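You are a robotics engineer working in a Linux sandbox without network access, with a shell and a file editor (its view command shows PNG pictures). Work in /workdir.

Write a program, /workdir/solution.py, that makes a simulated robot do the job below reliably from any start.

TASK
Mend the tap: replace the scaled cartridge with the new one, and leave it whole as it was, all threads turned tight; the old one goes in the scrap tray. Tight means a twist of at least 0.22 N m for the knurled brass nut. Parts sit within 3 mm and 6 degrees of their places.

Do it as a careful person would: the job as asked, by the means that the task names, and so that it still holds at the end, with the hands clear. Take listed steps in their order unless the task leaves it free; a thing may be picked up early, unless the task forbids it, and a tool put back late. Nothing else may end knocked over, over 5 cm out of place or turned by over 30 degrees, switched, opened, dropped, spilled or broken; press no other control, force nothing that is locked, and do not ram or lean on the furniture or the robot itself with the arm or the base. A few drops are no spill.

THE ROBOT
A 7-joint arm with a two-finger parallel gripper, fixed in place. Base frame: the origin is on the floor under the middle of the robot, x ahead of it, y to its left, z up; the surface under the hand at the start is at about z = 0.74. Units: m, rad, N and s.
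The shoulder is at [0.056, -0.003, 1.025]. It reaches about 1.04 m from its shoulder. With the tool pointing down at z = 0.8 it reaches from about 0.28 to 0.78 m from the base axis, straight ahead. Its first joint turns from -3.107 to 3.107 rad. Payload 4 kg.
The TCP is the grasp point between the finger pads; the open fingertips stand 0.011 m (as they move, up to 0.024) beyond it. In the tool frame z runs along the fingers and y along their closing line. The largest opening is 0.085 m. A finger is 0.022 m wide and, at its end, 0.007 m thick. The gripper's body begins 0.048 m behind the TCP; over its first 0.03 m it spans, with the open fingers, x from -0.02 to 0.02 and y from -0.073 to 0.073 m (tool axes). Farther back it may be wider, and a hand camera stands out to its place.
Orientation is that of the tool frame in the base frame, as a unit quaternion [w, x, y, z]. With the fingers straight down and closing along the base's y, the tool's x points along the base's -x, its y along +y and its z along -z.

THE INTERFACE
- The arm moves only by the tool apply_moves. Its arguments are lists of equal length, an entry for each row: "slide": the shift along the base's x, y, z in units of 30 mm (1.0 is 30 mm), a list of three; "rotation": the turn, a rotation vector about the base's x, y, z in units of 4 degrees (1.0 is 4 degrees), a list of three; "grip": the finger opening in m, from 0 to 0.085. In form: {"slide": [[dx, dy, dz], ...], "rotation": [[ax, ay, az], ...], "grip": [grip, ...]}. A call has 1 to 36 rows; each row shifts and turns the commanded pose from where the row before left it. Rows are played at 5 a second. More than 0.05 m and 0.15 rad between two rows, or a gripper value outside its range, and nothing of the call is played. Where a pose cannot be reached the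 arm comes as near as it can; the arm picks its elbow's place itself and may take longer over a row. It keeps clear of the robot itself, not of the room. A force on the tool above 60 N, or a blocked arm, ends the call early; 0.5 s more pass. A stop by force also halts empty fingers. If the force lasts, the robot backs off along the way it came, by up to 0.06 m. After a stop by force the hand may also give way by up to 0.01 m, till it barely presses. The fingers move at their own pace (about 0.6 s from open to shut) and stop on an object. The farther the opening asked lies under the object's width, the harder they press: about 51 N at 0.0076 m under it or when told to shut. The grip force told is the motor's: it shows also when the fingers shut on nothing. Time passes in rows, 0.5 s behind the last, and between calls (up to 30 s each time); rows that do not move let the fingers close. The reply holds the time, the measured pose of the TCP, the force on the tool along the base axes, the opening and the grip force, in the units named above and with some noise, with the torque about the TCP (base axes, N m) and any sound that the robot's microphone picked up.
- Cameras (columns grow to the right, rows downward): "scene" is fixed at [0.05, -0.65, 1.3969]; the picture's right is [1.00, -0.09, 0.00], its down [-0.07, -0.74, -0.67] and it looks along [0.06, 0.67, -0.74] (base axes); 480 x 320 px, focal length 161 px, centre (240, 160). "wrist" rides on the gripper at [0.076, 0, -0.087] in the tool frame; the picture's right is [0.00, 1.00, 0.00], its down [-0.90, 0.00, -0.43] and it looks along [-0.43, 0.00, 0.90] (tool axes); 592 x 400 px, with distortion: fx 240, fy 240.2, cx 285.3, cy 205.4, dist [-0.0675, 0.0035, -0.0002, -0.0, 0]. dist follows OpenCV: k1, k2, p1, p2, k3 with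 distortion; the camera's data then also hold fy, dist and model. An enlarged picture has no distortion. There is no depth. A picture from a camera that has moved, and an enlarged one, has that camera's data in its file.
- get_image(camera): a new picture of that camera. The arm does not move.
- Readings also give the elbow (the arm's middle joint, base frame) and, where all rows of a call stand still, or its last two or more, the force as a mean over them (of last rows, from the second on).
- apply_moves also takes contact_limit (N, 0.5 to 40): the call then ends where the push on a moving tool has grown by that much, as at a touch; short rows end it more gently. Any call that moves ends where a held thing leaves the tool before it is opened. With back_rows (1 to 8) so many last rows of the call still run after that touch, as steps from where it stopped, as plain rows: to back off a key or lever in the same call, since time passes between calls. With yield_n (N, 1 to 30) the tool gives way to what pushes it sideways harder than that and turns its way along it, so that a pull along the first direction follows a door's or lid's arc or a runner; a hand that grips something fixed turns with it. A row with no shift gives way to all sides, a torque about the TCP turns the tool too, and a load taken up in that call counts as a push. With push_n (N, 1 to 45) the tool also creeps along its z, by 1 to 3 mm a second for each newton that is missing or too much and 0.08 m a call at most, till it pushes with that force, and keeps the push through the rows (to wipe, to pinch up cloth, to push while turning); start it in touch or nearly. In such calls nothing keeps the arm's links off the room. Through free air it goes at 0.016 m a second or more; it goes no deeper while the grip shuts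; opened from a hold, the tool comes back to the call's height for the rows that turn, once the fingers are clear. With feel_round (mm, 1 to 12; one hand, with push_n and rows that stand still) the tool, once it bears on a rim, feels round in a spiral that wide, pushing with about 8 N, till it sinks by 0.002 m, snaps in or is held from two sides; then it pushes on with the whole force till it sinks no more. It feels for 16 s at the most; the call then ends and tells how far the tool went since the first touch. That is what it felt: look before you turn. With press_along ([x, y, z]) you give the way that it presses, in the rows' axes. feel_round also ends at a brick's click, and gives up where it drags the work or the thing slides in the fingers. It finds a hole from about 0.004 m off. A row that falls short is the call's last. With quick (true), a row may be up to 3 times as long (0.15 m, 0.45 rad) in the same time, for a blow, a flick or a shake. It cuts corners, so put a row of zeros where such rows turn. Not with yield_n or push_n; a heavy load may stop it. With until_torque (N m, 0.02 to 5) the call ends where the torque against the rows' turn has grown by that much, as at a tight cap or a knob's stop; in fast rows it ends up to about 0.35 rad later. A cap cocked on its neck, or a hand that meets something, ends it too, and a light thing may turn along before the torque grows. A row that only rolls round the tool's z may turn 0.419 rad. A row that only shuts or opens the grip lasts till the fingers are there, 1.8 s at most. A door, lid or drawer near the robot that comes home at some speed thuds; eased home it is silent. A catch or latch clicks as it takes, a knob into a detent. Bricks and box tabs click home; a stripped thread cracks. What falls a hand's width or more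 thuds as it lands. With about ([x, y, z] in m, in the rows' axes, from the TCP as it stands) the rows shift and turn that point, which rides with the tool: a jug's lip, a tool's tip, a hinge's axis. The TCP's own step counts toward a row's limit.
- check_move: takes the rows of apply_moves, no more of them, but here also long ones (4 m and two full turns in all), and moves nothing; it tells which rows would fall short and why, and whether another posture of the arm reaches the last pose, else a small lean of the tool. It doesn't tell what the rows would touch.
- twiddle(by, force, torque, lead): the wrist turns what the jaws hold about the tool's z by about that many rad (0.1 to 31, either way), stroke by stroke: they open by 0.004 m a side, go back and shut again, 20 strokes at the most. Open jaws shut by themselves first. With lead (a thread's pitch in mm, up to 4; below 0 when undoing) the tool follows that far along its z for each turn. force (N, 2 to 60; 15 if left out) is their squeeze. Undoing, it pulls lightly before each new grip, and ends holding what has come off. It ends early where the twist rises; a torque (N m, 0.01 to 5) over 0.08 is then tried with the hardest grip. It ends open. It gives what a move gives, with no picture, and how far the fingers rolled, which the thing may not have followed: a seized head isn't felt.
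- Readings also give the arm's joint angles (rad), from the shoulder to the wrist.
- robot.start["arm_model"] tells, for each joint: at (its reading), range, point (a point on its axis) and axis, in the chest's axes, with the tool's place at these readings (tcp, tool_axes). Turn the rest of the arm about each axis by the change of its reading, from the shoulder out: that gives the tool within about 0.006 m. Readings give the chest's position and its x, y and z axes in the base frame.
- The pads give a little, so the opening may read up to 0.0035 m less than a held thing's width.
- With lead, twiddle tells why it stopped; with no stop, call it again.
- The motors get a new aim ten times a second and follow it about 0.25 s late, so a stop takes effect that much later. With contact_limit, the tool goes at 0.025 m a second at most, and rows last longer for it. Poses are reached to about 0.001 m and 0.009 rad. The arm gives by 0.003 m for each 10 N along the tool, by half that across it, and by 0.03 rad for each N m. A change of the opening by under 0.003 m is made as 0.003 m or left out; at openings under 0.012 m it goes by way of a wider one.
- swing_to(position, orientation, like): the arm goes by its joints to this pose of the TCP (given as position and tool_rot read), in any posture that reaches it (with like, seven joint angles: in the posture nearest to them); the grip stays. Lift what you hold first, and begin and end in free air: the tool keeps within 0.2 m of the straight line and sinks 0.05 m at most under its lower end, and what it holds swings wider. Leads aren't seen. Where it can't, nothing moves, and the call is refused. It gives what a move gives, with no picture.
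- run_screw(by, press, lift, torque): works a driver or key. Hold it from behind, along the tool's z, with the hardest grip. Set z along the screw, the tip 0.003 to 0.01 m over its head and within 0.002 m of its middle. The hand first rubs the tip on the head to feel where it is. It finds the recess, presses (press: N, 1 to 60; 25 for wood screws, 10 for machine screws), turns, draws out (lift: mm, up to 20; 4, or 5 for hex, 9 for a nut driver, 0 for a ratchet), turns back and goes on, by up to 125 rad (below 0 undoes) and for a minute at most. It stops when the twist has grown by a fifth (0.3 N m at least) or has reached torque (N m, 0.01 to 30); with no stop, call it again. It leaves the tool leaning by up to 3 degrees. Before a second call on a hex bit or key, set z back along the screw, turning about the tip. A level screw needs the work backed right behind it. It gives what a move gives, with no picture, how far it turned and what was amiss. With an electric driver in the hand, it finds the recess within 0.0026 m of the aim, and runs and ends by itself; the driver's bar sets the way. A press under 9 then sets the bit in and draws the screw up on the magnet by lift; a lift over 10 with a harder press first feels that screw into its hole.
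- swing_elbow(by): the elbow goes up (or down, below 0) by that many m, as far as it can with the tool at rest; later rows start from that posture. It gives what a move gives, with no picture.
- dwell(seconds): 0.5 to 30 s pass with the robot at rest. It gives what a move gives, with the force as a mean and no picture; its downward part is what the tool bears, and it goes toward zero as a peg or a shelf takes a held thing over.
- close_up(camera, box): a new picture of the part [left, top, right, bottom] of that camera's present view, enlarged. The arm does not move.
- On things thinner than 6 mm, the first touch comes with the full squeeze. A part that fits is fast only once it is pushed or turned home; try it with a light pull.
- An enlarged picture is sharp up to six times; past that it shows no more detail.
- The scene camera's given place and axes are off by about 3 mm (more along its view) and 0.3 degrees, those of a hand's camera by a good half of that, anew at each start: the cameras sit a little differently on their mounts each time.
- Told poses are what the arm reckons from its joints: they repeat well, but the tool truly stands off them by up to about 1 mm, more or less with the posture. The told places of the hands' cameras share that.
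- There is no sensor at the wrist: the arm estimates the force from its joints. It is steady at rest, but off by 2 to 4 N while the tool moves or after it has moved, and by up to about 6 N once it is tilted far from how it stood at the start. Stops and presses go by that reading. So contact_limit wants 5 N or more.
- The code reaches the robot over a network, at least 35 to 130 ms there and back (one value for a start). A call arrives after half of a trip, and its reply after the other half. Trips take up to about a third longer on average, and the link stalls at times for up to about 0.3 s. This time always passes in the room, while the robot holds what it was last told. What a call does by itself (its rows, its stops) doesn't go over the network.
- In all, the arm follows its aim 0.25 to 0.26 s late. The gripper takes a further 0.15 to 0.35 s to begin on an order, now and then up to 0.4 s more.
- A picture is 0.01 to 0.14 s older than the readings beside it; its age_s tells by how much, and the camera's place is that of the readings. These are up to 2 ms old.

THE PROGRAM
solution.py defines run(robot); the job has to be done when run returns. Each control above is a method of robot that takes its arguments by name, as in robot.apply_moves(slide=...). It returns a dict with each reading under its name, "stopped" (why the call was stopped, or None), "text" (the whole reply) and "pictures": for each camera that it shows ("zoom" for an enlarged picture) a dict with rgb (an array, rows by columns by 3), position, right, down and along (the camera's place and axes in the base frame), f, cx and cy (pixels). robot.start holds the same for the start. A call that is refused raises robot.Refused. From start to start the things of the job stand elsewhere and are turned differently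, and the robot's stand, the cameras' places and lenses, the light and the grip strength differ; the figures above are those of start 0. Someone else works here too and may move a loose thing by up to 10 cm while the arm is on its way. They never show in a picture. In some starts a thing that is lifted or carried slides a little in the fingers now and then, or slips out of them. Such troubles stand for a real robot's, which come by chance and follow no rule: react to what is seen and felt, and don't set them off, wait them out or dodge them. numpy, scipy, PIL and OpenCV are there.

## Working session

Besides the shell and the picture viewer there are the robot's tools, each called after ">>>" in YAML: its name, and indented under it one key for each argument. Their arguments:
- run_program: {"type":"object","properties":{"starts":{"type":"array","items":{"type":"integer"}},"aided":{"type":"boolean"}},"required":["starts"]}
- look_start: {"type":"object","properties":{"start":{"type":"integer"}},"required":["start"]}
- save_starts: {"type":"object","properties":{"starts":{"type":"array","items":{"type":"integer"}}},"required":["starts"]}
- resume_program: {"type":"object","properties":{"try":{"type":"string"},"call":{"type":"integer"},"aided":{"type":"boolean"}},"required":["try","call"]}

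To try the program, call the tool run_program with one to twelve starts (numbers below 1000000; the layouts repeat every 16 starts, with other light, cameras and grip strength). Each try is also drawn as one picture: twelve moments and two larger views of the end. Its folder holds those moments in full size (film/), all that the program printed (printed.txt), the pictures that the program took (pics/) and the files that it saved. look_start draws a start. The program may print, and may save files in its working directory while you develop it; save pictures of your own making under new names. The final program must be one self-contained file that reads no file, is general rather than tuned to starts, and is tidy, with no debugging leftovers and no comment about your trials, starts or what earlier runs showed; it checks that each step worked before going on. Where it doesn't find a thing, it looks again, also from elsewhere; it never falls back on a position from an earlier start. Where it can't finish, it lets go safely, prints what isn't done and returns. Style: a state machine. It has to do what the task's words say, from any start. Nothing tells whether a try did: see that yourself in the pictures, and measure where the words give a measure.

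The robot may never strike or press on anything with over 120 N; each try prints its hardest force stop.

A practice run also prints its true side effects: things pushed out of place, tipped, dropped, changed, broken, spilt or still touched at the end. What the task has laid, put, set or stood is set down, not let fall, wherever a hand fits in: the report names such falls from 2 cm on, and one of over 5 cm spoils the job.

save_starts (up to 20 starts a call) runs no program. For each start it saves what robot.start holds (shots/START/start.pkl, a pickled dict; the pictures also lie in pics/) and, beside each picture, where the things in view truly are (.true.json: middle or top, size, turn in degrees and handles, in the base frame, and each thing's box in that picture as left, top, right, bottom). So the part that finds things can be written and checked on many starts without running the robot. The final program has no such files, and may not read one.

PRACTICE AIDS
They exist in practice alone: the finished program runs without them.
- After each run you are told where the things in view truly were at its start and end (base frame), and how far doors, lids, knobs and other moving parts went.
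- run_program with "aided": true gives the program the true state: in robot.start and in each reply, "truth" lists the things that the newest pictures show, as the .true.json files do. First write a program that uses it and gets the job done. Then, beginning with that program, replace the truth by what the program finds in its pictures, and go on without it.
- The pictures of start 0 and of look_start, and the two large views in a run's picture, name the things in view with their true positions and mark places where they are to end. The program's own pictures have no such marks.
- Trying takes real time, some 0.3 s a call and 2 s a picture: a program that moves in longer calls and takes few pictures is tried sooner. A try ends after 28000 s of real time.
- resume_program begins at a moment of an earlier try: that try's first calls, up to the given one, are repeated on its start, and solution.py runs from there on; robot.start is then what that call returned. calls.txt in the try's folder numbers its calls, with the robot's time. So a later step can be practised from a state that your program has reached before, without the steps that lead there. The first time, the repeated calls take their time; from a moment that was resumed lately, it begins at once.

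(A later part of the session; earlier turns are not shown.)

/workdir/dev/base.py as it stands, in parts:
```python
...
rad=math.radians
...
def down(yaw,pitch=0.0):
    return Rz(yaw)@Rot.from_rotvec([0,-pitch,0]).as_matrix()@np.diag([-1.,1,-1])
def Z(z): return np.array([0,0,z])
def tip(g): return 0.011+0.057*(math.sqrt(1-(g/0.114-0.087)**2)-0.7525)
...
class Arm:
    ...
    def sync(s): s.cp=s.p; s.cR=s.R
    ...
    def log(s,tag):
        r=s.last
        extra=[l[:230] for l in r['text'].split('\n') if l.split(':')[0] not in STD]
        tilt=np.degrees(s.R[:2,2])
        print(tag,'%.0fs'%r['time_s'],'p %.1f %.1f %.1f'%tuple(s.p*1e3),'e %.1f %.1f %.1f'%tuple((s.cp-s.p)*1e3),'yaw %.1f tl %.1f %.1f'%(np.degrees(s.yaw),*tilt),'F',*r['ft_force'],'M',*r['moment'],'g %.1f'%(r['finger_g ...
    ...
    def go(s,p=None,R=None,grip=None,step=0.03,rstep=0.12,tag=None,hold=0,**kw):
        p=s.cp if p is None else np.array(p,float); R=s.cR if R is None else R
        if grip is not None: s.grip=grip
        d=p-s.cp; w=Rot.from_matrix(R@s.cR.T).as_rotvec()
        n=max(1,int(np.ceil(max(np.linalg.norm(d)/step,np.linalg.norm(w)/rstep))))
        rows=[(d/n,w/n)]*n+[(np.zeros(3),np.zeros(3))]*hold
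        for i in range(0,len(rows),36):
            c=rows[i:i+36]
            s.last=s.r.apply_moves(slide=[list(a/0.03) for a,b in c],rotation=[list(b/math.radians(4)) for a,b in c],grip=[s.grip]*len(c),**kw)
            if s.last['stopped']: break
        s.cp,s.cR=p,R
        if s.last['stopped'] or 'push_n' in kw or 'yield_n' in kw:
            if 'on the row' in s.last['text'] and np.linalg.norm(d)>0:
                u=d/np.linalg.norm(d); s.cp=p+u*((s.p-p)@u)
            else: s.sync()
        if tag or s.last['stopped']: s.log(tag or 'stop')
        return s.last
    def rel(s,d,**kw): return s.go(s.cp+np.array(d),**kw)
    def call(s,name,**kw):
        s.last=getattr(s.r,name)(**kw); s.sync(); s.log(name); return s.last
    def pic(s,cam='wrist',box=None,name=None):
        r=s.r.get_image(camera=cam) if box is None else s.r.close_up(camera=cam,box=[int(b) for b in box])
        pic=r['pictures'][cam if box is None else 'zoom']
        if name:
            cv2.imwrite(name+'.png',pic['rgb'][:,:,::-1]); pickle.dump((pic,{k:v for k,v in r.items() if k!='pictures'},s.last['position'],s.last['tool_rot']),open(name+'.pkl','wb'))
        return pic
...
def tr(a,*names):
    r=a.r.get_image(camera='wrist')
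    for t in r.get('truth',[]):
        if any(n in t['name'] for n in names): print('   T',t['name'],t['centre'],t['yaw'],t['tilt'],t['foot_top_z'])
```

```bash
cd /workdir; cat runs/010_start0/printed.txt | sed 's/stopped in row.*//' | cut -c1-170 | head -42
```

```text
grip 442s p 452.3 -452.4 855.8 e 0.0 0.1 -0.1 yaw 123.3 tl -0.3 0.2 F -1.3 -1.4 0.5 M 0.26 -0.04 -0.2 g 48.0 50.6
turn 2 443s p 452.3 -452.3 855.8 e 0.0 0.0 -0.1 yaw 122.4 tl 0.0 -0.0 F -0.8 -2.1 1.2 M 0.09 0.1 0.48 g 48.0 50.3
turn 4 444s p 452.2 -452.2 855.8 e 0.1 -0.1 -0.1 yaw 120.3 tl 0.2 -0.1 F -0.9 -1.3 1.0 M 0.13 -0.02 0.48 g 48.0 50.5
turn 6 446s p 452.3 -452.3 855.8 e 0.0 0.0 -0.1 yaw 118.5 tl 0.2 -0.1 F 0.7 -1.5 1.0 M 0.05 0.33 0.63 g 48.0 50.2
   T knurled brass nut [0.453, -0.452, 0.842] -139.0 0 [0.832, 0.851]
turn 8 447s p 452.3 -452.2 855.8 e 0.0 -0.1 -0.1 yaw 116.7 tl 0.2 -0.3 F -0.2 -2.4 0.9 M 0.14 0.31 0.62 g 48.4 50.8
turn 10 448s p 452.3 -452.2 855.8 e 0.0 -0.1 -0.1 yaw 114.9 tl 0.1 -0.2 F -0.9 -2.3 -0.6 M 0.12 -0.29 0.82 g 48.4 50.0
turn 12 449s p 452.3 -452.2 855.8 e 0.0 -0.1 -0.1 yaw 113.2 tl 0.1 -0.2 F 0.3 -1.3 0.2 M 0.05 0.27 0.69 g 48.4 50.5
   T knurled brass nut [0.453, -0.452, 0.842] -143.0 0 [0.832, 0.851]
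turn 14 450s p 452.3 -452.2 855.7 e 0.0 -0.1 0.0 yaw 110.9 tl 0.0 -0.2 F -1.5 -1.8 -0.6 M 0.14 -0.5 0.77 g 48.8 50.2
turn 16 452s p 452.3 -452.2 855.7 e 0.0 -0.1 0.0 yaw 108.6 tl 0.0 -0.2 F -1.3 -0.4 0.4 M -0.07 -0.06 0.54 g 48.8 50.7
turn 18 453s p 452.3 -452.1 855.7 e 0.0 -0.2 0.0 yaw 106.8 tl 0.1 -0.2 F -0.4 -0.1 -0.6 M -0.2 -0.02 0.75 g 48.8 51.2
   T knurled brass nut [0.453, -0.452, 0.842] -144.0 0 [0.832, 0.851]
turn 20 454s p 452.4 -452.2 855.7 e -0.1 -0.1 0.0 yaw 104.5 tl 0.0 -0.3 F -0.7 0.0 1.4 M -0.17 0.03 0.63 g 48.8 50.9
turn 22 455s p 452.4 -452.2 855.6 e -0.1 -0.1 0.1 yaw 102.3 tl 0.0 -0.3 F -0.6 -1.6 0.4 M 0.09 0.1 0.55 g 48.8 50.6
turn 24 456s p 452.4 -452.1 855.6 e -0.1 -0.2 0.1 yaw 100.3 tl 0.0 -0.2 F 0.0 -1.8 1.4 M 0.1 0.04 0.48 g 48.8 50.7
   T knurled brass nut [0.453, -0.452, 0.842] -144.0 0 [0.832, 0.851]
open 458s p 452.4 -452.1 855.6 e -0.1 -0.2 0.1 yaw 99.2 tl 0.0 -0.2 F 0.6 -1.1 0.8 M 0.11 0.15 -0.13 g 75.2 0.1
   T knurled brass nut [0.453, -0.452, 0.842] -144.0 0 [0.832, 0.851]
grip 468s p 522.4 -100.0 766.2 e 0.3 0.7 -0.3 yaw 135.0 tl 0.3 -0.1 F 0.4 -0.2 1.8 M 0.1 0.07 0.08 g 0.0 41.5
stop 476s p 452.3 -452.8 909.9 e 0.2 0.2 0.0 yaw 135.0 tl 0.3 -0.1 F -0.8 0.5 1.8 M -0.2 0.11 0.01 g 0.0 40.4 
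   T red limit ring [0.453, -0.073, 0.745] -132.0 0 [0.74, 0.749]
grip 486s p 594.2 -170.2 764.0 e 0.3 0.8 0.7 yaw 134.9 tl 0.4 -0.3 F -2.1 -0.3 1.7 M -0.02 -0.15 -0.04 g 53.9 51.1
stop 500s p 452.5 -452.9 853.6 e 0.0 0.3 0.0 yaw 134.9 tl 0.3 -0.1 F -0.3 -2.0 1.4 M 0.23 0.02 -0.16 g 53.9 50.5 
   T chrome dome [0.452, -0.453, 0.849] -135.0 0 [0.829, 0.868]
press 501s p 452.7 -453.1 853.5 e -0.2 0.5 -2.9 yaw 135.0 tl 0.4 -0.2 F -0.9 -1.0 5.8 M 0.26 0.07 -0.16 g 53.9 50.4
press 502s p 453.0 -453.1 853.5 e -0.5 0.5 -5.9 yaw 135.0 tl 0.4 -0.2 F -2.1 0.4 10.2 M 0.29 0.09 -0.16 g 53.9 50.8
press 504s p 452.9 -452.9 853.6 e -0.4 0.3 -9.0 yaw 135.0 tl 0.5 -0.2 F -3.2 1.7 14.7 M 0.33 0.13 -0.16 g 53.9 50.5
press 505s p 452.8 -453.0 853.5 e -0.3 0.4 -11.9 yaw 135.0 tl 0.6 -0.4 F -3.6 3.2 20.3 M 0.36 0.16 -0.17 g 53.9 50.7
press 507s p 452.9 -453.1 853.3 e -0.4 0.5 -14.7 yaw 134.9 tl 0.8 -0.6 F -5.1 5.0 24.4 M 0.32 0.14 -0.18 g 53.9 50.7
press 508s p 453.5 -453.5 851.0 e -1.0 0.9 -15.4 yaw 134.8 tl 0.8 -0.6 F -5.0 5.0 24.4 M 0.31 0.17 -0.17 g 53.9 50.6
press 509s p 453.9 -454.1 848.6 e -1.4 1.5 -16.0 yaw 135.0 tl 0.8 -0.7 F -3.4 4.2 26.4 M 0.16 0.17 -0.2 g 53.9 50.9
press 511s p 454.0 -454.4 847.3 e -1.5 1.8 -17.7 yaw 135.0 tl 1.0 -0.7 F -4.3 5.0 29.0 M 0.22 0.1 -0.19 g 53.9 50.2
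press 512s p 454.0 -454.4 847.3 e -1.5 1.8 -20.7 yaw 135.0 tl 1.0 -0.7 F -5.9 6.7 34.8 M 0.3 0.17 -0.17 g 53.9 50.3
press 513s p 454.0 -454.4 847.3 e -1.5 1.8 -23.7 yaw 135.0 tl 1.0 -0.7 F -6.9 8.0 39.3 M 0.33 0.21 -0.17 g 53.9 49.9
press 515s p 454.0 -454.4 847.3 e -1.5 1.8 -26.7 yaw 135.0 tl 1.0 -0.7 F -8.1 9.3 43.7 M 0.38 0.24 -0.18 g 53.9 50.0
press 516s p 454.0 -454.5 847.3 e -1.5 1.9 -29.7 yaw 134.8 tl 1.0 -0.7 F -9.2 10.7 48.1 M 0.42 0.29 -0.26 g 53.9 50.5
   T chrome dome [0.453, -0.453, 0.849] -135.0 0 [0.829, 0.868]
relax 517s p 453.1 -453.4 849.9 e -0.6 0.8 3.1 yaw 135.0 tl 0.3 -0.2 F 3.0 -1.7 0.1 M -0.08 0.19 -0.15 g 53.9 49.1
   T chrome dome [0.453, -0.452, 0.849] -133.0 0 [0.829, 0.868]
grip 527s p 522.1 -240.7 761.8 e 0.3 0.7 1.2 yaw 134.8 tl 0.3 -0.2 F -1.2 -1.1 4.1 M -0.23 -0.17 -0.1 g 46.4 50.7
stop 536s p 452.5 -452.7 892.9 e 0.0 0.1 0.0 yaw 135.0 tl 0.2 -0.1 F -2.2 1.7 0.7 M -0.26 -0.3 0.09 g 46.4 50.6 
```

```bash
cd /workdir; cat > dev/e1.py <<'E'
def run(robot):
    a=Arm(robot)
    T=np.array([t for t in robot.start['truth'] if 'dome' in t['name']][0]['centre'])*[1,1,0]
    yaw=rad(135)
    f=np.array([1,-1,0])/2**.5; l=np.array([-f[1],f[0],0])
    def pull():
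        for i in range(10):
            r=a.rel([0,0,0.003],step=0.001,hold=2,tag='pull')
            if 'pop' in r['text']: return True
            if r['stopped']: break
        return False
    def job(z,w):
        for k in range(3):
            a.go(T+Z(z+tip(w)),down(yaw))
            print(a.last['joint angles'],a.last['elbow'])
            a.go(grip=0.0,hold=2,tag='grip')
            if pull(): a.go(T+Z(0.96),step=0.005); return True
            a.go(T+Z(z+tip(w))); a.go(grip=0.085); a.go(T+Z(0.96))
            a.call('swing_elbow',by=-0.08)
    def park(P,z):
        a.go(P+Z(0.96)); a.go(P+Z(z+0.01))
        a.go(P+Z(z-0.01),contact_limit=6,step=0.002)
        a.go(grip=0.085); a.go(P+Z(0.96)); a.go(T+Z(0.96),down(yaw))
    a.go(T+Z(1.0),down(rad(45)))
    a.go(T+Z(0.95),down(yaw))
    if not job(0.871,0.047): return
    park(T-f*0.2+l*0.1,0.74+tip(0.047))
    job(0.831,0.054)
E
sed -i "s/extra=\[l\[:230\]/extra=[l[:110]/" dev/base.py
cat dev/base.py dev/e1.py > solution.py
```

```text
(no output)
```

>>> run_program:
  starts: [1,2]
  aided: true

```text
start 1: the program ran to its end; ended at 119 s after 59 calls; force stops 0; side effects: none; picture: runs/011_start1/film.png
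truly, at the start (base frame, m): new cartridge middle [0.668, -0.373, 0.779], turned 155.0 degrees; chrome dome middle [0.559, -0.488, 0.848], turned -135.0 degrees; tap lever middle [0.535, -0.464, 0.886], turned -135.0 degrees; scrap tray top [0.37, -0.617, 0.744], turned -135.0 degrees
truly, at the end (base frame, m): new cartridge middle [0.668, -0.373, 0.779], turned 155.0 degrees; red limit ring middle [0.559, -0.488, 0.863], turned -135.0 degrees; knurled brass nut middle [0.559, -0.488, 0.842], turned -124.0 degrees; chrome dome middle [0.559, -0.488, 0.849], turned -129.0 degrees; tap lever middle [0.462, -0.264, 0.757], turned -135.0 degrees; scaled cartridge middle [0.56, -0.489, 0.847], turned -135.0 degrees; scrap tray top [0.37, -0.617, 0.744], turned -135.0 degrees; leaflet middle [0.658, -0.722, 0.873], turned -146.0 degrees; scrap tray middle [0.37, -0.617, 0.755], turned -135.0 degrees
 54.0 45.7
pull 68s p 559.5 -488.2 864.9 e -0.5 0.2 -1.2 yaw 135.2 tl 0.1 -0.1 F -0.4 0.4 -1.4 M 0.05 0.02 -0.31 g 54.0 45.9
pull 70s p 559.5 -488.2 868.2 e -0.5 0.2 -1.5 yaw 135.2 tl 0.1 -0.1 F -0.7 0.4 -1.1 M 0.07 -0.06 -0.19 g 54.0 45.5
pull 72s p 559.2 -488.3 871.4 e -0.2 0.3 -1.7 yaw 135.2 tl 0.1 -0.1 F -0.7 0.6 -0.6 M 0.0 -0.06 -0.16 g 54.0 46.3
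pull 74s p 559.5 -488.2 874.4 e -0.5 0.2 -1.7 yaw 135.1 tl 0.1 -0.1 F -0.6 0.3 -0.3 M -0.03 -0.01 -0.26 g 54.0 45.7
pull 76s p 559.5 -488.1 877.8 e -0.5 0.1 -2.1 yaw 135.1 tl 0.1 -0.1 F -0.3 0.4 0.0 M -0.05 -0.02 -0.26 g 54.0 45.2
pull 77s p 559.5 -488.0 880.7 e -0.5 0.0 -2.0 yaw 135.1 tl 0.1 -0.1 F -0.7 0.6 -0.3 M -0.04 -0.17 -0.26 g 54.0 45.5
pull 79s p 559.7 -488.0 884.0 e -0.7 0.0 -2.3 yaw 135.1 tl 0.1 -0.1 F -0.7 0.5 -0.4 M -0.03 -0.05 -0.23 g 54.0 45.5
swing_elbow 88s p 558.4 -486.7 953.7 e 0.0 0.0 0.0 yaw 135.1 tl 0.1 -0.4 F -1.1 0.0 -0.8 M 0.04 -0.01 -0.07 g 85.1 0.0 out of reach, approached as far as the arm can: row 1
[-0.738, 1.152, 0.175, 0.529, -0.166, 1.464, 0.045] [0.3412, -0.2631, 1.195]
grip 92s p 559.0 -488.8 852.3 e 0.0 0.8 -0.6 yaw 135.1 tl 0.3 0.0 F -1.1 0.4 -1.2 M 0.02 -0.08 -0.15 g 54.0 45.8
pull 93s p 559.2 -488.9 855.3 e -0.2 0.9 -0.6 yaw 135.1 tl 0.3 0.0 F -0.8 0.7 -1.6 M -0.02 -0.13 -0.16 g 54.0 45.8
pull 95s p 559.2 -488.6 858.1 e -0.2 0.6 -0.4 yaw 135.1 tl 0.3 0.0 F -1.4 0.8 -1.4 M -0.02 -0.16 -0.22 g 54.0 45.5
pull 97s p 559.4 -488.9 861.6 e -0.4 0.9 -0.9 yaw 135.1 tl 0.3 0.0 F -1.3 0.4 -1.6 M 0.01 -0.11 -0.22 g 54.0 45.7
pull 98s p 559.3 -488.7 864.8 e -0.3 0.7 -1.1 yaw 135.1 tl 0.3 0.0 F -1.0 0.3 -1.2 M -0.01 -0.1 -0.2 g 54.0 45.7
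pull 100s p 559.1 -488.6 868.2 e -0.1 0.6 -1.5 yaw 135.1 tl 0.3 0.0 F -1.2 -0.1 -1.5 M 0.12 -0.14 -0.2 g 54.0 45.3
pull 102s p 559.3 -488.5 871.4 e -0.3 0.5 -1.7 yaw 135.1 tl 0.3 0.0 F -1.1 -0.1 -1.4 M 0.12 -0.16 -0.14 g 54.0 45.8
pull 104s p 559.3 -488.8 874.3 e -0.3 0.8 -1.6 yaw 135.1 tl 0.3 0.0 F -1.3 0.0 -1.0 M 0.11 -0.14 -0.24 g 54.0 46.0
pull 106s p 559.3 -488.5 877.2 e -0.3 0.5 -1.5 yaw 135.1 tl 0.3 0.0 F -1.3 -0.2 -0.8 M 0.09 -0.18 -0.22 g 54.0 45.7
pull 108s p 559.2 -488.3 881.2 e -0.2 0.3 -2.5 yaw 135.1 tl 0.3 0.0 F -1.4 -0.5 -2.1 M 0.19 -0.19 -0.28 g 54.0 45.6
pull 109s p 559.4 -488.3 884.1 e -0.4 0.3 -2.4 yaw 135.1 tl 0.3 0.0 F -1.5 -0.7 -1.5 M 0.17 -0.17 -0.21 g 54.0 45.6
swing_elbow 119s p 558.6 -487.3 952.9 e 0.0 0.0 0.0 yaw 135.1 tl 0.4 -0.0 F 0.2 0.1 -0.3 M 0.09 0.1 0.0 g 85.1 0.1 out of reach, approached as far as the arm can: row 1

start 2: the program ran to its end; ended at 89 s after 50 calls; force stops 0; side effects: none; picture: runs/011_start2/film.png
truly, at the start (base frame, m): new cartridge middle [0.564, -0.567, 0.779], turned 133.0 degrees; chrome dome middle [0.453, -0.523, 0.848], turned -135.0 degrees; tap lever middle [0.429, -0.5, 0.886], turned -135.0 degrees; scrap tray top [0.264, -0.653, 0.744], turned -135.0 degrees
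truly, at the end (base frame, m): new cartridge middle [0.564, -0.567, 0.779], turned 133.0 degrees; chrome dome middle [0.453, -0.523, 0.848], turned -135.0 degrees; tap lever middle [0.429, -0.5, 0.886], turned -135.0 degrees; scrap tray top [0.264, -0.653, 0.744], turned -135.0 degrees; scrap tray middle [0.264, -0.653, 0.755], turned -135.0 degrees; leaflet middle [0.644, -0.771, 0.873], turned -121.0 degrees
.0 0.6 8.2 yaw 134.8 tl -0.2 -0.2 F 0.4 -2.6 -16.6 M -0.03 0.02 0.07 g 46.8 39.3
pull 45s p 453.0 -523.6 893.8 e 0.0 0.6 11.2 yaw 134.8 tl -0.1 -0.1 F 1.3 -4.2 -17.0 M -0.08 0.02 0.08 g 46.8 39.0
pull 47s p 453.0 -523.7 893.8 e 0.0 0.7 14.2 yaw 134.8 tl -0.4 0.0 F 2.4 -5.4 -17.3 M -0.15 0.05 0.11 g 46.8 39.5
pull 49s p 453.1 -523.7 893.8 e -0.1 0.7 17.2 yaw 134.8 tl -0.4 0.3 F 3.7 -7.3 -17.8 M -0.2 0.09 0.11 g 46.8 39.1
pull 50s p 453.1 -523.7 893.8 e -0.1 0.7 20.2 yaw 134.8 tl -0.5 0.5 F 4.4 -8.8 -18.0 M -0.21 0.09 0.1 g 46.8 39.7
pull 52s p 453.1 -523.7 893.8 e -0.1 0.7 23.2 yaw 134.8 tl -0.8 0.6 F 5.1 -10.0 -18.3 M -0.24 0.14 0.11 g 46.8 39.3
pull 54s p 453.1 -523.7 893.8 e -0.1 0.7 26.2 yaw 134.8 tl -0.8 0.7 F 5.5 -10.9 -18.4 M -0.29 0.17 0.11 g 46.8 39.6
pull 56s p 453.1 -523.8 893.8 e -0.1 0.8 29.2 yaw 134.8 tl -0.9 0.9 F 6.3 -12.0 -18.5 M -0.33 0.23 0.11 g 46.8 39.4
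swing_elbow 62s p 452.6 -523.5 962.1 e 0.0 0.0 0.0 yaw 134.8 tl 0.1 -0.1 F -0.8 -0.5 1.6 M 0.11 -0.09 0.14 g 85.2 0.0
[-1.223, 1.422, -1.899, 0.78, 1.705, 1.908, -0.337] [0.188, -0.3948, 1.0931]
grip 65s p 452.7 -523.5 893.7 e 0.3 0.5 -0.7 yaw 135.2 tl -0.1 -0.2 F 1.7 -3.5 0.6 M -0.02 0.05 0.16 g 46.8 40.7
pull 67s p 452.7 -523.5 893.7 e 0.3 0.5 2.3 yaw 135.2 tl -0.2 -0.2 F 2.3 -3.2 -1.9 M -0.04 0.05 0.15 g 46.8 41.4
pull 69s p 452.7 -523.5 893.7 e 0.3 0.5 5.3 yaw 135.2 tl -0.3 -0.0 F 3.1 -4.3 -7.1 M -0.08 0.05 0.15 g 46.8 41.0
pull 71s p 452.7 -523.5 893.7 e 0.3 0.5 8.3 yaw 135.2 tl -0.3 -0.0 F 3.7 -4.9 -11.1 M -0.1 0.05 0.18 g 46.8 40.8
pull 72s p 452.7 -523.5 893.7 e 0.3 0.5 11.3 yaw 135.2 tl -0.4 0.0 F 4.2 -5.3 -15.3 M -0.12 0.05 0.2 g 46.8 40.3
pull 74s p 452.7 -523.6 893.7 e 0.3 0.6 14.3 yaw 135.2 tl -0.5 0.2 F 5.1 -6.7 -16.2 M -0.16 0.08 0.21 g 46.8 41.1
pull 76s p 452.7 -523.6 893.7 e 0.3 0.6 17.3 yaw 135.2 tl -0.5 0.2 F 6.1 -8.2 -16.5 M -0.22 0.1 0.22 g 46.8 40.3
pull 78s p 452.8 -523.6 893.8 e 0.2 0.6 20.2 yaw 135.2 tl -0.8 0.6 F 7.4 -10.4 -17.0 M -0.29 0.13 0.22 g 46.8 40.9
pull 80s p 452.8 -523.6 893.8 e 0.2 0.6 23.2 yaw 135.2 tl -0.8 0.7 F 8.2 -11.8 -17.3 M -0.32 0.17 0.22 g 46.8 40.8
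pull 82s p 452.8 -523.6 893.8 e 0.2 0.6 26.2 yaw 135.2 tl -1.0 0.9 F 7.6 -10.1 -16.8 M -0.3 0.15 0.19 g 46.8 40.2
pull 83s p 452.8 -523.7 893.8 e 0.2 0.7 29.2 yaw 135.2 tl -1.1 0.9 F 8.4 -11.3 -17.4 M -0.4 0.25 0.2 g 46.8 41.3
swing_elbow 89s p 453.7 -523.0 961.6 e 0.0 0.0 0.0 yaw 135.2 tl -0.1 0.0 F 0.3 0.1 0.9 M -0.03 0.05 0.15 g 85.2 0.1 out of reach, approached as far as the arm can: row 1
```

```bash
cd /workdir; for d in runs/011_* runs/012_*; do echo $d; cat $d/printed.txt | sed 's/ p [-0-9. ]* e / e /; s/yaw.*F/F/' | cut -c1-150; done
```

```text
runs/011_start1
[-0.756, 1.033, 0.138, 0.63, -0.126, 1.485, 0.009] [0.3199, -0.2519, 1.2391]
grip 11s e 21.3 -20.4 -10.7 F -4.9 14.9 4.1 M 0.67 -0.21 0.15 g 28.1 44.5
pull 13s e 21.3 -20.4 -7.7 F -4.4 14.4 0.6 M 0.61 -0.26 0.14 g 28.1 44.4
pull 15s e 21.3 -20.3 -4.8 F -3.7 13.7 -3.1 M 0.62 -0.27 0.18 g 28.1 44.3
pull 16s e 21.2 -20.3 -1.8 F -2.6 12.8 -7.7 M 0.62 -0.27 0.18 g 28.1 44.0
pull 18s e 21.2 -20.3 1.2 F -1.4 11.6 -11.3 M 0.58 -0.29 0.22 g 28.1 44.5
pull 20s e 21.2 -19.7 -6.3 F -2.0 12.4 -2.6 M 0.65 -0.04 0.22 g 28.1 43.9 heard: pop
stop 29s e 23.0 -10.0 0.0 F -1.4 -0.7 0.5 M 0.26 -0.18 -0.05 g 28.1 44.0 stopped in row 7: the force on the tool changed by as much as was asked; the 
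[-0.744, 1.061, 0.154, 0.731, -0.141, 1.354, 0.021] [0.327, -0.253, 1.2289]
grip 38s e 27.3 -25.0 0.6 F -14.5 24.8 6.3 M 0.33 0.09 -0.02 g 0.0 35.9 heard: pop
pull 40s e 27.3 -24.9 3.6 F -14.6 25.2 2.7 M 0.36 0.09 -0.05 g 0.0 36.2
pull 42s e 27.3 -24.9 6.6 F -13.9 24.5 -1.2 M 0.33 0.08 -0.04 g 0.0 36.1
pull 44s e 27.3 -24.8 9.4 F -13.1 23.9 -4.4 M 0.31 0.11 -0.04 g 0.0 35.0
pull 45s e 27.9 -24.4 12.0 F -12.3 22.7 -6.7 M 0.3 0.11 -0.02 g 0.0 36.0
pull 47s e 0.0 0.0 0.0 F -1.9 2.1 1.0 M -0.04 0.13 -0.12 g 0.0 34.9 stopped in row 5: the held thing left the tool; the commanded pose is now the meas
stop 48s e 0.0 0.0 0.0 F -4.6 4.7 2.8 M 0.24 0.06 -0.08 g 0.0 34.9 stopped in row 2: the arm was blocked (hand on something outside); the commanded po
swing_elbow 58s e 0.0 0.0 0.0 F 0.1 0.7 -1.0 M 0.05 0.2 -0.08 g 85.1 0.1 out of reach, approached as far as the arm can: row 1
[-0.738, 1.152, 0.162, 0.524, -0.15, 1.468, 0.038] [0.341, -0.2629, 1.1953]
grip 61s e 0.0 0.4 -0.6 F -2.9 0.0 -0.3 M 0.16 0.09 -0.12 g 54.0 45.7
pull 63s e 0.0 0.3 0.3 F -2.8 -0.6 -1.9 M 0.28 0.08 -0.13 g 54.0 46.0
pull 65s e -0.3 0.0 -0.9 F -1.1 -0.3 -1.3 M 0.21 -0.04 -0.21 g 54.0 45.9
pull 67s e -0.5 0.3 -0.8 F -1.1 0.4 -1.3 M 0.12 -0.16 -0.24 g 54.0 45.7
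pull 68s e -0.5 0.2 -1.2 F -0.4 0.4 -1.4 M 0.05 0.02 -0.31 g 54.0 45.9
pull 70s e -0.5 0.2 -1.5 F -0.7 0.4 -1.1 M 0.07 -0.06 -0.19 g 54.0 45.5
pull 72s e -0.2 0.3 -1.7 F -0.7 0.6 -0.6 M 0.0 -0.06 -0.16 g 54.0 46.3
pull 74s e -0.5 0.2 -1.7 F -0.6 0.3 -0.3 M -0.03 -0.01 -0.26 g 54.0 45.7
pull 76s e -0.5 0.1 -2.1 F -0.3 0.4 0.0 M -0.05 -0.02 -0.26 g 54.0 45.2
pull 77s e -0.5 0.0 -2.0 F -0.7 0.6 -0.3 M -0.04 -0.17 -0.26 g 54.0 45.5
pull 79s e -0.7 0.0 -2.3 F -0.7 0.5 -0.4 M -0.03 -0.05 -0.23 g 54.0 45.5
swing_elbow 88s e 0.0 0.0 0.0 F -1.1 0.0 -0.8 M 0.04 -0.01 -0.07 g 85.1 0.0 out of reach, approached as far as the arm can: row 1
[-0.738, 1.152, 0.175, 0.529, -0.166, 1.464, 0.045] [0.3412, -0.2631, 1.195]
grip 92s e 0.0 0.8 -0.6 F -1.1 0.4 -1.2 M 0.02 -0.08 -0.15 g 54.0 45.8
pull 93s e -0.2 0.9 -0.6 F -0.8 0.7 -1.6 M -0.02 -0.13 -0.16 g 54.0 45.8
pull 95s e -0.2 0.6 -0.4 F -1.4 0.8 -1.4 M -0.02 -0.16 -0.22 g 54.0 45.5
pull 97s e -0.4 0.9 -0.9 F -1.3 0.4 -1.6 M 0.01 -0.11 -0.22 g 54.0 45.7
pull 98s e -0.3 0.7 -1.1 F -1.0 0.3 -1.2 M -0.01 -0.1 -0.2 g 54.0 45.7
pull 100s e -0.1 0.6 -1.5 F -1.2 -0.1 -1.5 M 0.12 -0.14 -0.2 g 54.0 45.3
pull 102s e -0.3 0.5 -1.7 F -1.1 -0.1 -1.4 M 0.12 -0.16 -0.14 g 54.0 45.8
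pull 104s e -0.3 0.8 -1.6 F -1.3 0.0 -1.0 M 0.11 -0.14 -0.24 g 54.0 46.0
pull 106s e -0.3 0.5 -1.5 F -1.3 -0.2 -0.8 M 0.09 -0.18 -0.22 g 54.0 45.7
pull 108s e -0.2 0.3 -2.5 F -1.4 -0.5 -2.1 M 0.19 -0.19 -0.28 g 54.0 45.6
pull 109s e -0.4 0.3 -2.4 F -1.5 -0.7 -1.5 M 0.17 -0.17 -0.21 g 54.0 45.6
swing_elbow 119s e 0.0 0.0 0.0 F 0.2 0.1 -0.3 M 0.09 0.1 0.0 g 85.1 0.1 out of reach, approached as far as the arm can: row 1
runs/011_start2
[-0.958, 0.97, -0.077, 0.799, 0.063, 1.374, 0.115] [0.255, -0.287, 1.263]
grip 10s e 0.0 0.4 -0.4 F 2.2 -1.7 0.2 M 0.22 -0.04 0.19 g 46.8 44.2
pull 12s e 0.0 0.4 2.6 F 3.1 -2.7 -3.8 M 0.18 -0.07 0.2 g 46.8 43.7
pull 13s e 0.0 0.4 5.6 F 3.8 -3.7 -7.6 M 0.16 -0.07 0.2 g 46.8 43.8
pull 15s e 0.0 0.4 8.6 F 4.8 -4.7 -11.5 M 0.13 -0.06 0.19 g 46.8 43.8
pull 17s e -0.1 0.4 11.6 F 4.5 -6.1 -16.1 M 0.24 -0.24 0.21 g 46.8 43.7
pull 19s e -0.1 0.4 14.6 F 5.6 -7.5 -16.5 M 0.2 -0.21 0.22 g 46.8 43.8
pull 21s e -0.1 0.4 17.6 F 6.5 -8.6 -16.7 M 0.2 -0.19 0.22 g 46.8 43.3
pull 22s e -0.1 0.4 20.6 F 6.9 -9.1 -16.8 M 0.16 -0.19 0.22 g 46.8 43.7
pull 24s e -0.1 0.5 23.6 F 7.7 -10.1 -17.0 M 0.14 -0.17 0.22 g 46.8 43.3
pull 26s e -0.1 0.5 26.6 F 8.8 -11.5 -17.3 M 0.12 -0.16 0.22 g 46.8 43.5
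pull 28s e -0.1 0.5 29.6 F 9.8 -12.8 -17.7 M 0.1 -0.16 0.2 g 46.8 43.2
swing_elbow 34s e 0.0 0.0 0.0 F 0.5 -0.1 -0.1 M 0.12 0.09 0.14 g 85.2 0.0
[-1.248, 1.237, -1.358, 0.78, 1.192, 1.662, -0.302] [0.1759, -0.378, 1.1691]
grip 38s e 0.0 0.6 -0.8 F -0.2 -0.9 0.0 M 0.08 0.0 0.06 g 46.8 39.5
pull 40s e 0.0 0.6 2.2 F -0.3 -0.9 -7.9 M 0.07 -0.03 0.06 g 46.8 39.1
pull 42s e 0.0 0.6 5.2 F -0.3 -0.9 -14.1 M 0.03 0.01 0.06 g 46.8 39.3
pull 43s e 0.0 0.6 8.2 F 0.4 -2.6 -16.6 M -0.03 0.02 0.07 g 46.8 39.3
pull 45s e 0.0 0.6 11.2 F 1.3 -4.2 -17.0 M -0.08 0.02 0.08 g 46.8 39.0
pull 47s e 0.0 0.7 14.2 F 2.4 -5.4 -17.3 M -0.15 0.05 0.11 g 46.8 39.5
pull 49s e -0.1 0.7 17.2 F 3.7 -7.3 -17.8 M -0.2 0.09 0.11 g 46.8 39.1
pull 50s e -0.1 0.7 20.2 F 4.4 -8.8 -18.0 M -0.21 0.09 0.1 g 46.8 39.7
pull 52s e -0.1 0.7 23.2 F 5.1 -10.0 -18.3 M -0.24 0.14 0.11 g 46.8 39.3
pull 54s e -0.1 0.7 26.2 F 5.5 -10.9 -18.4 M -0.29 0.17 0.11 g 46.8 39.6
pull 56s e -0.1 0.8 29.2 F 6.3 -12.0 -18.5 M -0.33 0.23 0.11 g 46.8 39.4
swing_elbow 62s e 0.0 0.0 0.0 F -0.8 -0.5 1.6 M 0.11 -0.09 0.14 g 85.2 0.0
[-1.223, 1.422, -1.899, 0.78, 1.705, 1.908, -0.337] [0.188, -0.3948, 1.0931]
grip 65s e 0.3 0.5 -0.7 F 1.7 -3.5 0.6 M -0.02 0.05 0.16 g 46.8 40.7
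pull 67s e 0.3 0.5 2.3 F 2.3 -3.2 -1.9 M -0.04 0.05 0.15 g 46.8 41.4
pull 69s e 0.3 0.5 5.3 F 3.1 -4.3 -7.1 M -0.08 0.05 0.15 g 46.8 41.0
pull 71s e 0.3 0.5 8.3 F 3.7 -4.9 -11.1 M -0.1 0.05 0.18 g 46.8 40.8
pull 72s e 0.3 0.5 11.3 F 4.2 -5.3 -15.3 M -0.12 0.05 0.2 g 46.8 40.3
pull 74s e 0.3 0.6 14.3 F 5.1 -6.7 -16.2 M -0.16 0.08 0.21 g 46.8 41.1
pull 76s e 0.3 0.6 17.3 F 6.1 -8.2 -16.5 M -0.22 0.1 0.22 g 46.8 40.3
pull 78s e 0.2 0.6 20.2 F 7.4 -10.4 -17.0 M -0.29 0.13 0.22 g 46.8 40.9
pull 80s e 0.2 0.6 23.2 F 8.2 -11.8 -17.3 M -0.32 0.17 0.22 g 46.8 40.8
pull 82s e 0.2 0.6 26.2 F 7.6 -10.1 -16.8 M -0.3 0.15 0.19 g 46.8 40.2
pull 83s e 0.2 0.7 29.2 F 8.4 -11.3 -17.4 M -0.4 0.25 0.2 g 46.8 41.3
swing_elbow 89s e 0.0 0.0 0.0 F 0.3 0.1 0.9 M -0.03 0.05 0.15 g 85.2 0.1 out of reach, approached as far as the arm can: row 1
runs/012_*cat: 'runs/012_*/printed.txt': No such file or directory
```

```bash
cd /workdir; head -5 runs/011_start2/calls.txt; cat > dev/e1.py <<'E'
def run(robot):
    a=Arm(robot); a.log('s')
    R0=down(rad(135)); p0=a.p
    f=np.array([1,-1,0])/2**.5; l=np.array([-f[1],f[0],0])
    a.rel(Z(0.008),step=0.001,hold=2,tag='pull')
    for ang in (1,-1,2,-2,3,-3,4,-4,6,-6):
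        r=a.go(R=Rot.from_rotvec(f*rad(ang)).as_matrix()@R0,rstep=0.02,hold=1,tag='rock %d'%ang)
        if 'pop' in r['text']: break
    tr(a,'lever')
E
cat dev/base.py dev/e1.py > solution.py
```

```text
1 3.1 s apply_moves
2 6.5 s apply_moves
3 7.5 s apply_moves
4 9.8 s apply_moves
5 11.6 s apply_moves
```

>>> resume_program:
  try: "011_start2"
  call: 4
  aided: true

```text
start 2: the program ran to its end; ended at 32 s after 12 calls; force stops 0; side effects: wt lever is still touched; picture: runs/012_start2/film.png
truly, at the start (base frame, m): new cartridge middle [0.564, -0.567, 0.779], turned 133.0 degrees; chrome dome middle [0.453, -0.523, 0.848], turned -135.0 degrees; tap lever middle [0.429, -0.5, 0.886], turned -135.0 degrees; scrap tray top [0.264, -0.653, 0.744], turned -135.0 degrees
truly, at the end (base frame, m): new cartridge middle [0.564, -0.567, 0.779], turned 133.0 degrees; chrome dome middle [0.453, -0.523, 0.848], turned -135.0 degrees; tap lever middle [0.429, -0.5, 0.886], turned -135.0 degrees; scrap tray top [0.264, -0.653, 0.744], turned -135.0 degrees; scrap tray middle [0.264, -0.653, 0.755], turned -135.0 degrees; leaflet middle [0.644, -0.771, 0.873], turned -121.0 degrees
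s 10s p 452.9 -523.5 893.3 e 0.0 0.0 0.0 yaw 134.8 tl 0.3 0.1 F 2.2 -1.7 0.2 M 0.22 -0.04 0.19 g 46.8 43.6
pull 13s p 452.9 -523.5 893.3 e 0.0 0.0 8.0 yaw 135.0 tl 0.1 0.3 F 4.5 -4.4 -10.2 M 0.13 -0.08 0.2 g 46.8 43.7
rock 1 14s p 453.0 -523.5 893.3 e -0.1 0.0 8.0 yaw 135.0 tl -0.0 0.5 F 4.3 -4.0 -9.6 M 0.02 0.2 0.26 g 46.8 43.7
rock -1 15s p 453.0 -523.5 893.3 e -0.1 0.0 8.0 yaw 135.0 tl -0.2 0.4 F 5.1 -5.9 -10.3 M 0.61 -0.53 0.17 g 46.8 43.6
rock 2 16s p 452.9 -523.5 893.3 e 0.0 0.0 8.0 yaw 135.0 tl 0.1 0.5 F 4.1 -3.2 -9.6 M -0.24 0.52 0.17 g 46.8 43.8
rock -2 18s p 453.0 -523.4 893.7 e -0.1 -0.1 7.6 yaw 135.0 tl -0.7 -0.1 F 4.4 -5.8 -9.7 M 0.83 -0.7 0.14 g 46.8 43.8
rock 3 20s p 452.7 -523.7 894.6 e 0.2 0.2 6.7 yaw 135.1 tl 0.4 1.3 F 3.3 -2.6 -8.8 M -0.43 0.53 0.14 g 46.8 43.9
rock -3 22s p 452.8 -523.0 895.3 e 0.1 -0.5 6.0 yaw 134.9 tl -1.2 -0.9 F 2.9 -2.5 -8.1 M 0.72 -0.66 0.12 g 46.8 43.4
rock 4 24s p 452.1 -523.5 896.8 e 0.8 0.0 4.5 yaw 135.4 tl 1.3 1.9 F 3.1 -0.5 -6.3 M -0.51 0.57 0.19 g 46.8 43.7
rock -4 26s p 453.0 -522.7 898.9 e -0.1 -0.8 2.4 yaw 135.3 tl -2.2 -1.8 F 2.0 2.1 -5.7 M 0.67 -0.61 0.21 g 46.8 43.9
rock 6 29s p 451.8 -523.9 901.4 e 1.1 0.4 -0.1 yaw 135.3 tl 2.6 3.0 F 0.2 3.1 -2.9 M -0.29 0.69 0.14 g 46.8 43.5
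rock -6 32s p 453.6 -522.2 901.7 e -0.7 -1.3 -0.4 yaw 135.3 tl -3.5 -3.4 F 1.7 1.8 0.3 M 0.84 -0.58 0.12 g 46.8 43.6
   T tap lever [0.429, -0.5, 0.886] -135.0 0 [0.87, 0.903]
```

```bash
cd /workdir; cat > dev/model.py <<'E'
import pickle, numpy as np
from scipy.spatial.transform import Rotation as Rot
from scipy.optimize import least_squares
st=pickle.load(open('/workdir/shots/0/start.pkl','rb')); M=st['arm_model']; CH=np.array(st['chest position'])
at=np.array(M['at']); PT=np.array(M['point'])+CH; AX=np.array(M['axis']); AX/=np.linalg.norm(AX,axis=1)[:,None]
TCP=np.array(M['tcp'])+CH; TR=np.array(M['tool_axes']).T
RG=np.array(M['range'])
def fk(q):
    R=np.eye(3); t=np.zeros(3); P=[];A=[]
    for i in range(7):
        p=R@PT[i]+t; a=R@AX[i]; P.append(p); A.append(a)
        Q=Rot.from_rotvec(a*(q[i]-at[i])).as_matrix(); R=Q@R; t=Q@(t-p)+p
    return np.array(P),np.array(A),R@TCP+t,R@TR
def grav(q):
    P,A,tcp,R=fk(q)
    li=lambda a,b,s:a+(b-a)*s
    ms=[(1,1.164,li(P[1],P[2],.47)),(2,1.164,li(P[2],P[3],.56)),(3,.93,li(P[3],P[4],.36)),(4,.678,li(P[4],P[5],.6)),(5,.678,li(P[5],tcp,.147)),(6,.5,li(P[5],tcp,.44)),(6,1.05,li(P[5],tcp,.70))]
    tau=np.zeros(7)
    for l,m,c in ms:
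        for j in range(l+1): tau[j]+=A[j]@np.cross(c-P[j],[0,0,-9.81*m])
    J=np.array([np.cross(A[j],tcp-P[j]) for j in range(7)])
    return tau,J,A
LIM=np.array([36,36,36,36,8.3,8.3,8.3])
def fmax(q):
    g,J,A=grav(q); v=-J[:,2]
    return np.array([(np.sign(v[j])*LIM[j]-g[j])/v[j] if abs(v[j])>1e-6 else 999 for j in range(7)])
def ik(p,R,q0,q3=None):
    def res(q):
        P,A,t,Rr=fk(q); r=[*(t-p)*10,*Rot.from_matrix(Rr@R.T).as_rotvec(),*(q-q0)*1e-3]
        if q3 is not None: r.append((q[2]-q3)*0.1)
        return r
    s=least_squares(res,q0,bounds=(RG[:,0],RG[:,1])); return s.x,np.linalg.norm(s.fun[:6])
def down(yaw,pitch=0.0):
    return Rot.from_rotvec([0,0,yaw]).as_matrix()@Rot.from_rotvec([0,-pitch,0]).as_matrix()@np.diag([-1.,1,-1])
if __name__=='__main__':
    np.set_printoptions(precision=1,suppress=True,linewidth=150)
    for q,F,Mo in (([-0.958,0.97,-0.077,0.799,0.063,1.374,0.115],[4.5,-6.1,-16.1],[.24,-.24,0]),([-1.248,1.237,-1.358,0.78,1.192,1.662,-0.302],[.4,-2.6,-16.6],[0,0,0]),([-1.223,1.422,-1.899,0.78,1.705,1.908,-0.337],[5.1,-6.7,-16.2],[-.16,.08,0]),([-1.223,1.422,-1.899,0.78,1.705,1.908,-0.337],[8.4,-11.3,-17.4],[-.4,.25,0])):
        g,J,A=grav(q); print(g+J@F+A@Mo,fmax(q))
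    for p in ([0.559,-0.488,0.885],[0.453,-0.523,0.885],[0.382,-0.452,0.885]):
        print(p)
        for pitch in (0,30,45,60,75):
            row=[]
            for az in (0,30,60):
                for q3 in (0,-0.8,-1.5,0.8,1.5):
                    q,e=ik(np.array(p),down(np.radians(135+az),-np.radians(pitch)),np.array([-0.8,0.8,q3,1.2,0,0.8,0]),q3)
                    f=fmax(q); row.append('%4.1f/%d'%(f.min(),f.argmin()+1) if e<0.01 else '  --  ')
                row.append('|')
            print('%2d'%pitch,*row)
E
python3 dev/model.py
```

```text
[-0.  35.8  1.  11.4 -0.2 -2.3  0. ] [  999.     14.9  1384.1    87.2 11466.3 75320.6   999. ]
[-0.8 36.1  9.9  4.7  0.6 -0.5  0. ] [  999.     15.8   144.7   277.6  7147.5 17968.    999. ]
[ 0.  35.6  9.1 -2.3  1.3 -2.3  0. ] [  999.     14.9   148.6   900.6  8290.  20731.    999. ]
[-0.1 35.5  9.4 -2.7  2.4 -3.8  0. ] [  999.     14.9   148.6   900.6  8290.  20731.    999. ]
[0.559, -0.488, 0.885]
 0 11.1/2 11.2/2 11.0/2 11.4/2 11.5/2 | 11.1/2 11.2/2 11.0/2 11.4/2 11.5/2 | 11.1/2 11.2/2 11.0/2 11.4/2 11.5/2 |
30 18.2/2 20.9/2 22.8/2 21.5/2 25.1/2 | 17.3/2 21.4/2 23.9/2 18.5/2 20.2/2 | 14.7/2 17.7/2 19.1/2 14.5/2 14.9/2 |
45 20.2/2 24.2/2 27.8/2 24.9/2 30.7/2 | 19.3/2 26.3/2 29.1/6 20.0/2 22.2/2 | 15.7/2 20.8/2 23.8/2 14.8/2 15.3/2 |
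60 20.6/6 25.7/2 23.3/5 26.4/2 24.1/5 | 20.2/2 20.7/6 25.5/6 20.2/2 21.7/5 | 16.3/2 23.2/2 28.2/2 14.7/2 15.3/2 |
75 17.4/6 25.8/2 18.9/5 26.5/2 19.3/5 | 18.8/6   --   32.1/6 19.7/2 19.2/5 | 16.3/2 24.5/2 30.0/5 14.4/2 14.9/2 |
[0.453, -0.523, 0.885]
 0 14.9/2 15.6/2 15.7/2 16.0/2 16.8/2 | 14.9/2 15.6/2 15.7/2 16.0/2 16.8/2 | 14.9/2 15.6/2 15.7/2 16.0/2 16.8/2 |
30 22.1/2 26.8/2 30.4/2 25.8/2 30.3/2 | 20.7/2 26.7/2 30.8/2 21.7/2 23.6/2 | 17.5/2 21.7/2 23.9/2 17.2/2 17.7/2 |
45 24.2/2 31.0/2 37.2/2 28.4/2 29.7/5 | 22.6/2 32.6/2 27.6/6 22.5/2 24.5/2 | 18.2/2 24.5/2 28.5/2 16.9/2 17.3/2 |
60 20.9/6 33.0/2 26.1/5 28.7/2 21.0/5 | 23.6/2 27.4/6 20.7/6 22.2/2 24.3/2 | 18.4/2 26.5/2 29.0/5 16.4/2 16.7/2 |
75 17.4/6 27.1/6 21.5/5 26.1/6 17.4/5 | 19.1/6 17.5/6 17.5/6 21.5/2 23.5/2 | 18.2/2 26.3/5 23.6/5 15.9/2 16.0/2 |
[0.382, -0.452, 0.885]
 0 25.4/2 28.6/2 30.4/2 29.2/2 32.9/2 | 25.4/2 28.6/2 30.4/2 29.2/2 33.0/2 | 25.4/2 28.6/2 30.4/2 29.2/2 33.0/2 |
30 33.5/2 43.2/2 52.4/2 39.9/2 47.5/5 | 32.0/2 45.4/2 43.7/6 33.5/2 37.5/2 | 28.3/2 39.3/2 47.6/2 27.9/2 29.5/2 |
45 29.4/6 48.0/2 35.4/5 41.1/2 29.7/5 | 34.4/2 55.5/2 28.3/6 33.0/2 35.7/2 | 29.2/2 42.8/5 47.6/5 26.6/2 27.5/2 |
60 20.6/6 30.1/6 23.0/5 27.1/6 22.5/5 | 23.0/6 21.2/6 21.9/6 25.9/6 33.4/2 | 29.5/2 35.1/5 33.4/5 25.3/2 25.6/2 |
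75 17.5/6 28.7/5 19.9/5 23.4/6 19.5/5 | 17.6/6 17.6/6 18.0/6 19.7/6 21.5/6 | 22.1/6 32.9/5 26.4/5 21.3/6 21.4/6 |
```

```bash
cd /workdir; cat > dev/e1.py <<'E'
def run(robot):
    a=Arm(robot)
    T=np.array([t for t in robot.start['truth'] if 'dome' in t['name']][0]['centre'])*[1,1,0]
    yaw=rad(135)
    f=np.array([1,-1,0])/2**.5; l=np.array([-f[1],f[0],0])
    def goc(p,R):
        a.go(p,R)
        for i in range(2):
            a.sync()
            if np.linalg.norm(a.p-p)>0.0007: a.go(p,R)
        a.cp,a.cR=p,R
    def pull():
        out=[]; z0=a.p[2]; F0=a.last['ft_force'][2]
        for i in range(22):
            r=a.rel([0,0,0.002],step=0.001,hold=1)
            if 'pop' in r['text']: print('POP',F0,out); return True
            out.append('%.0f/%.1f'%(F0-r['ft_force'][2],(a.p[2]-z0)*1e3))
            if r['stopped']: break
        print('NOPOP',out)
        return False
    Rt=down(yaw,-rad(40))
    def job(z,w,name):
        goc(T+Z(0.94)-f*0.02,Rt)
        if abs(a.last['joint angles'][2])<0.8: a.last=robot.swing_elbow(by=-0.10)
        a.sync()
        goc(T+Z(z+0.03)-f*0.02,Rt); goc(T+Z(z)-f*0.008,Rt)
        print(a.last['joint angles'],a.last['elbow'])
        a.go(grip=0.0,hold=2,tag='grip'); a.pic(name=name); a.pic('scene',name=name+'_s')
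        if pull(): a.go(T+Z(0.95)-f*0.008,step=0.005); tr(a,name); return True
    def park(P):
        goc(P+Z(0.95),Rt); a.go(P+Z(0.79))
        a.go(P+Z(0.74),contact_limit=6,step=0.002,tag=None)
        a.go(grip=0.085); a.go(P+Z(0.95))
    goc(T*0.8+Z(1.03),down(rad(45)))
    goc(T*0.85+Z(1.0),down(yaw))
    if not job(0.891,0.047,'lever'): return
    park(T-f*0.2+l*0.15)
    job(0.851,0.054,'dome')
E
sed -i "s/if tag or s.last\['stopped'\]: s.log/if tag or (s.last['stopped'] and 'contact_limit' not in kw): s.log/" dev/base.py
cat dev/base.py dev/e1.py > solution.py
```

```text
(no output)
```

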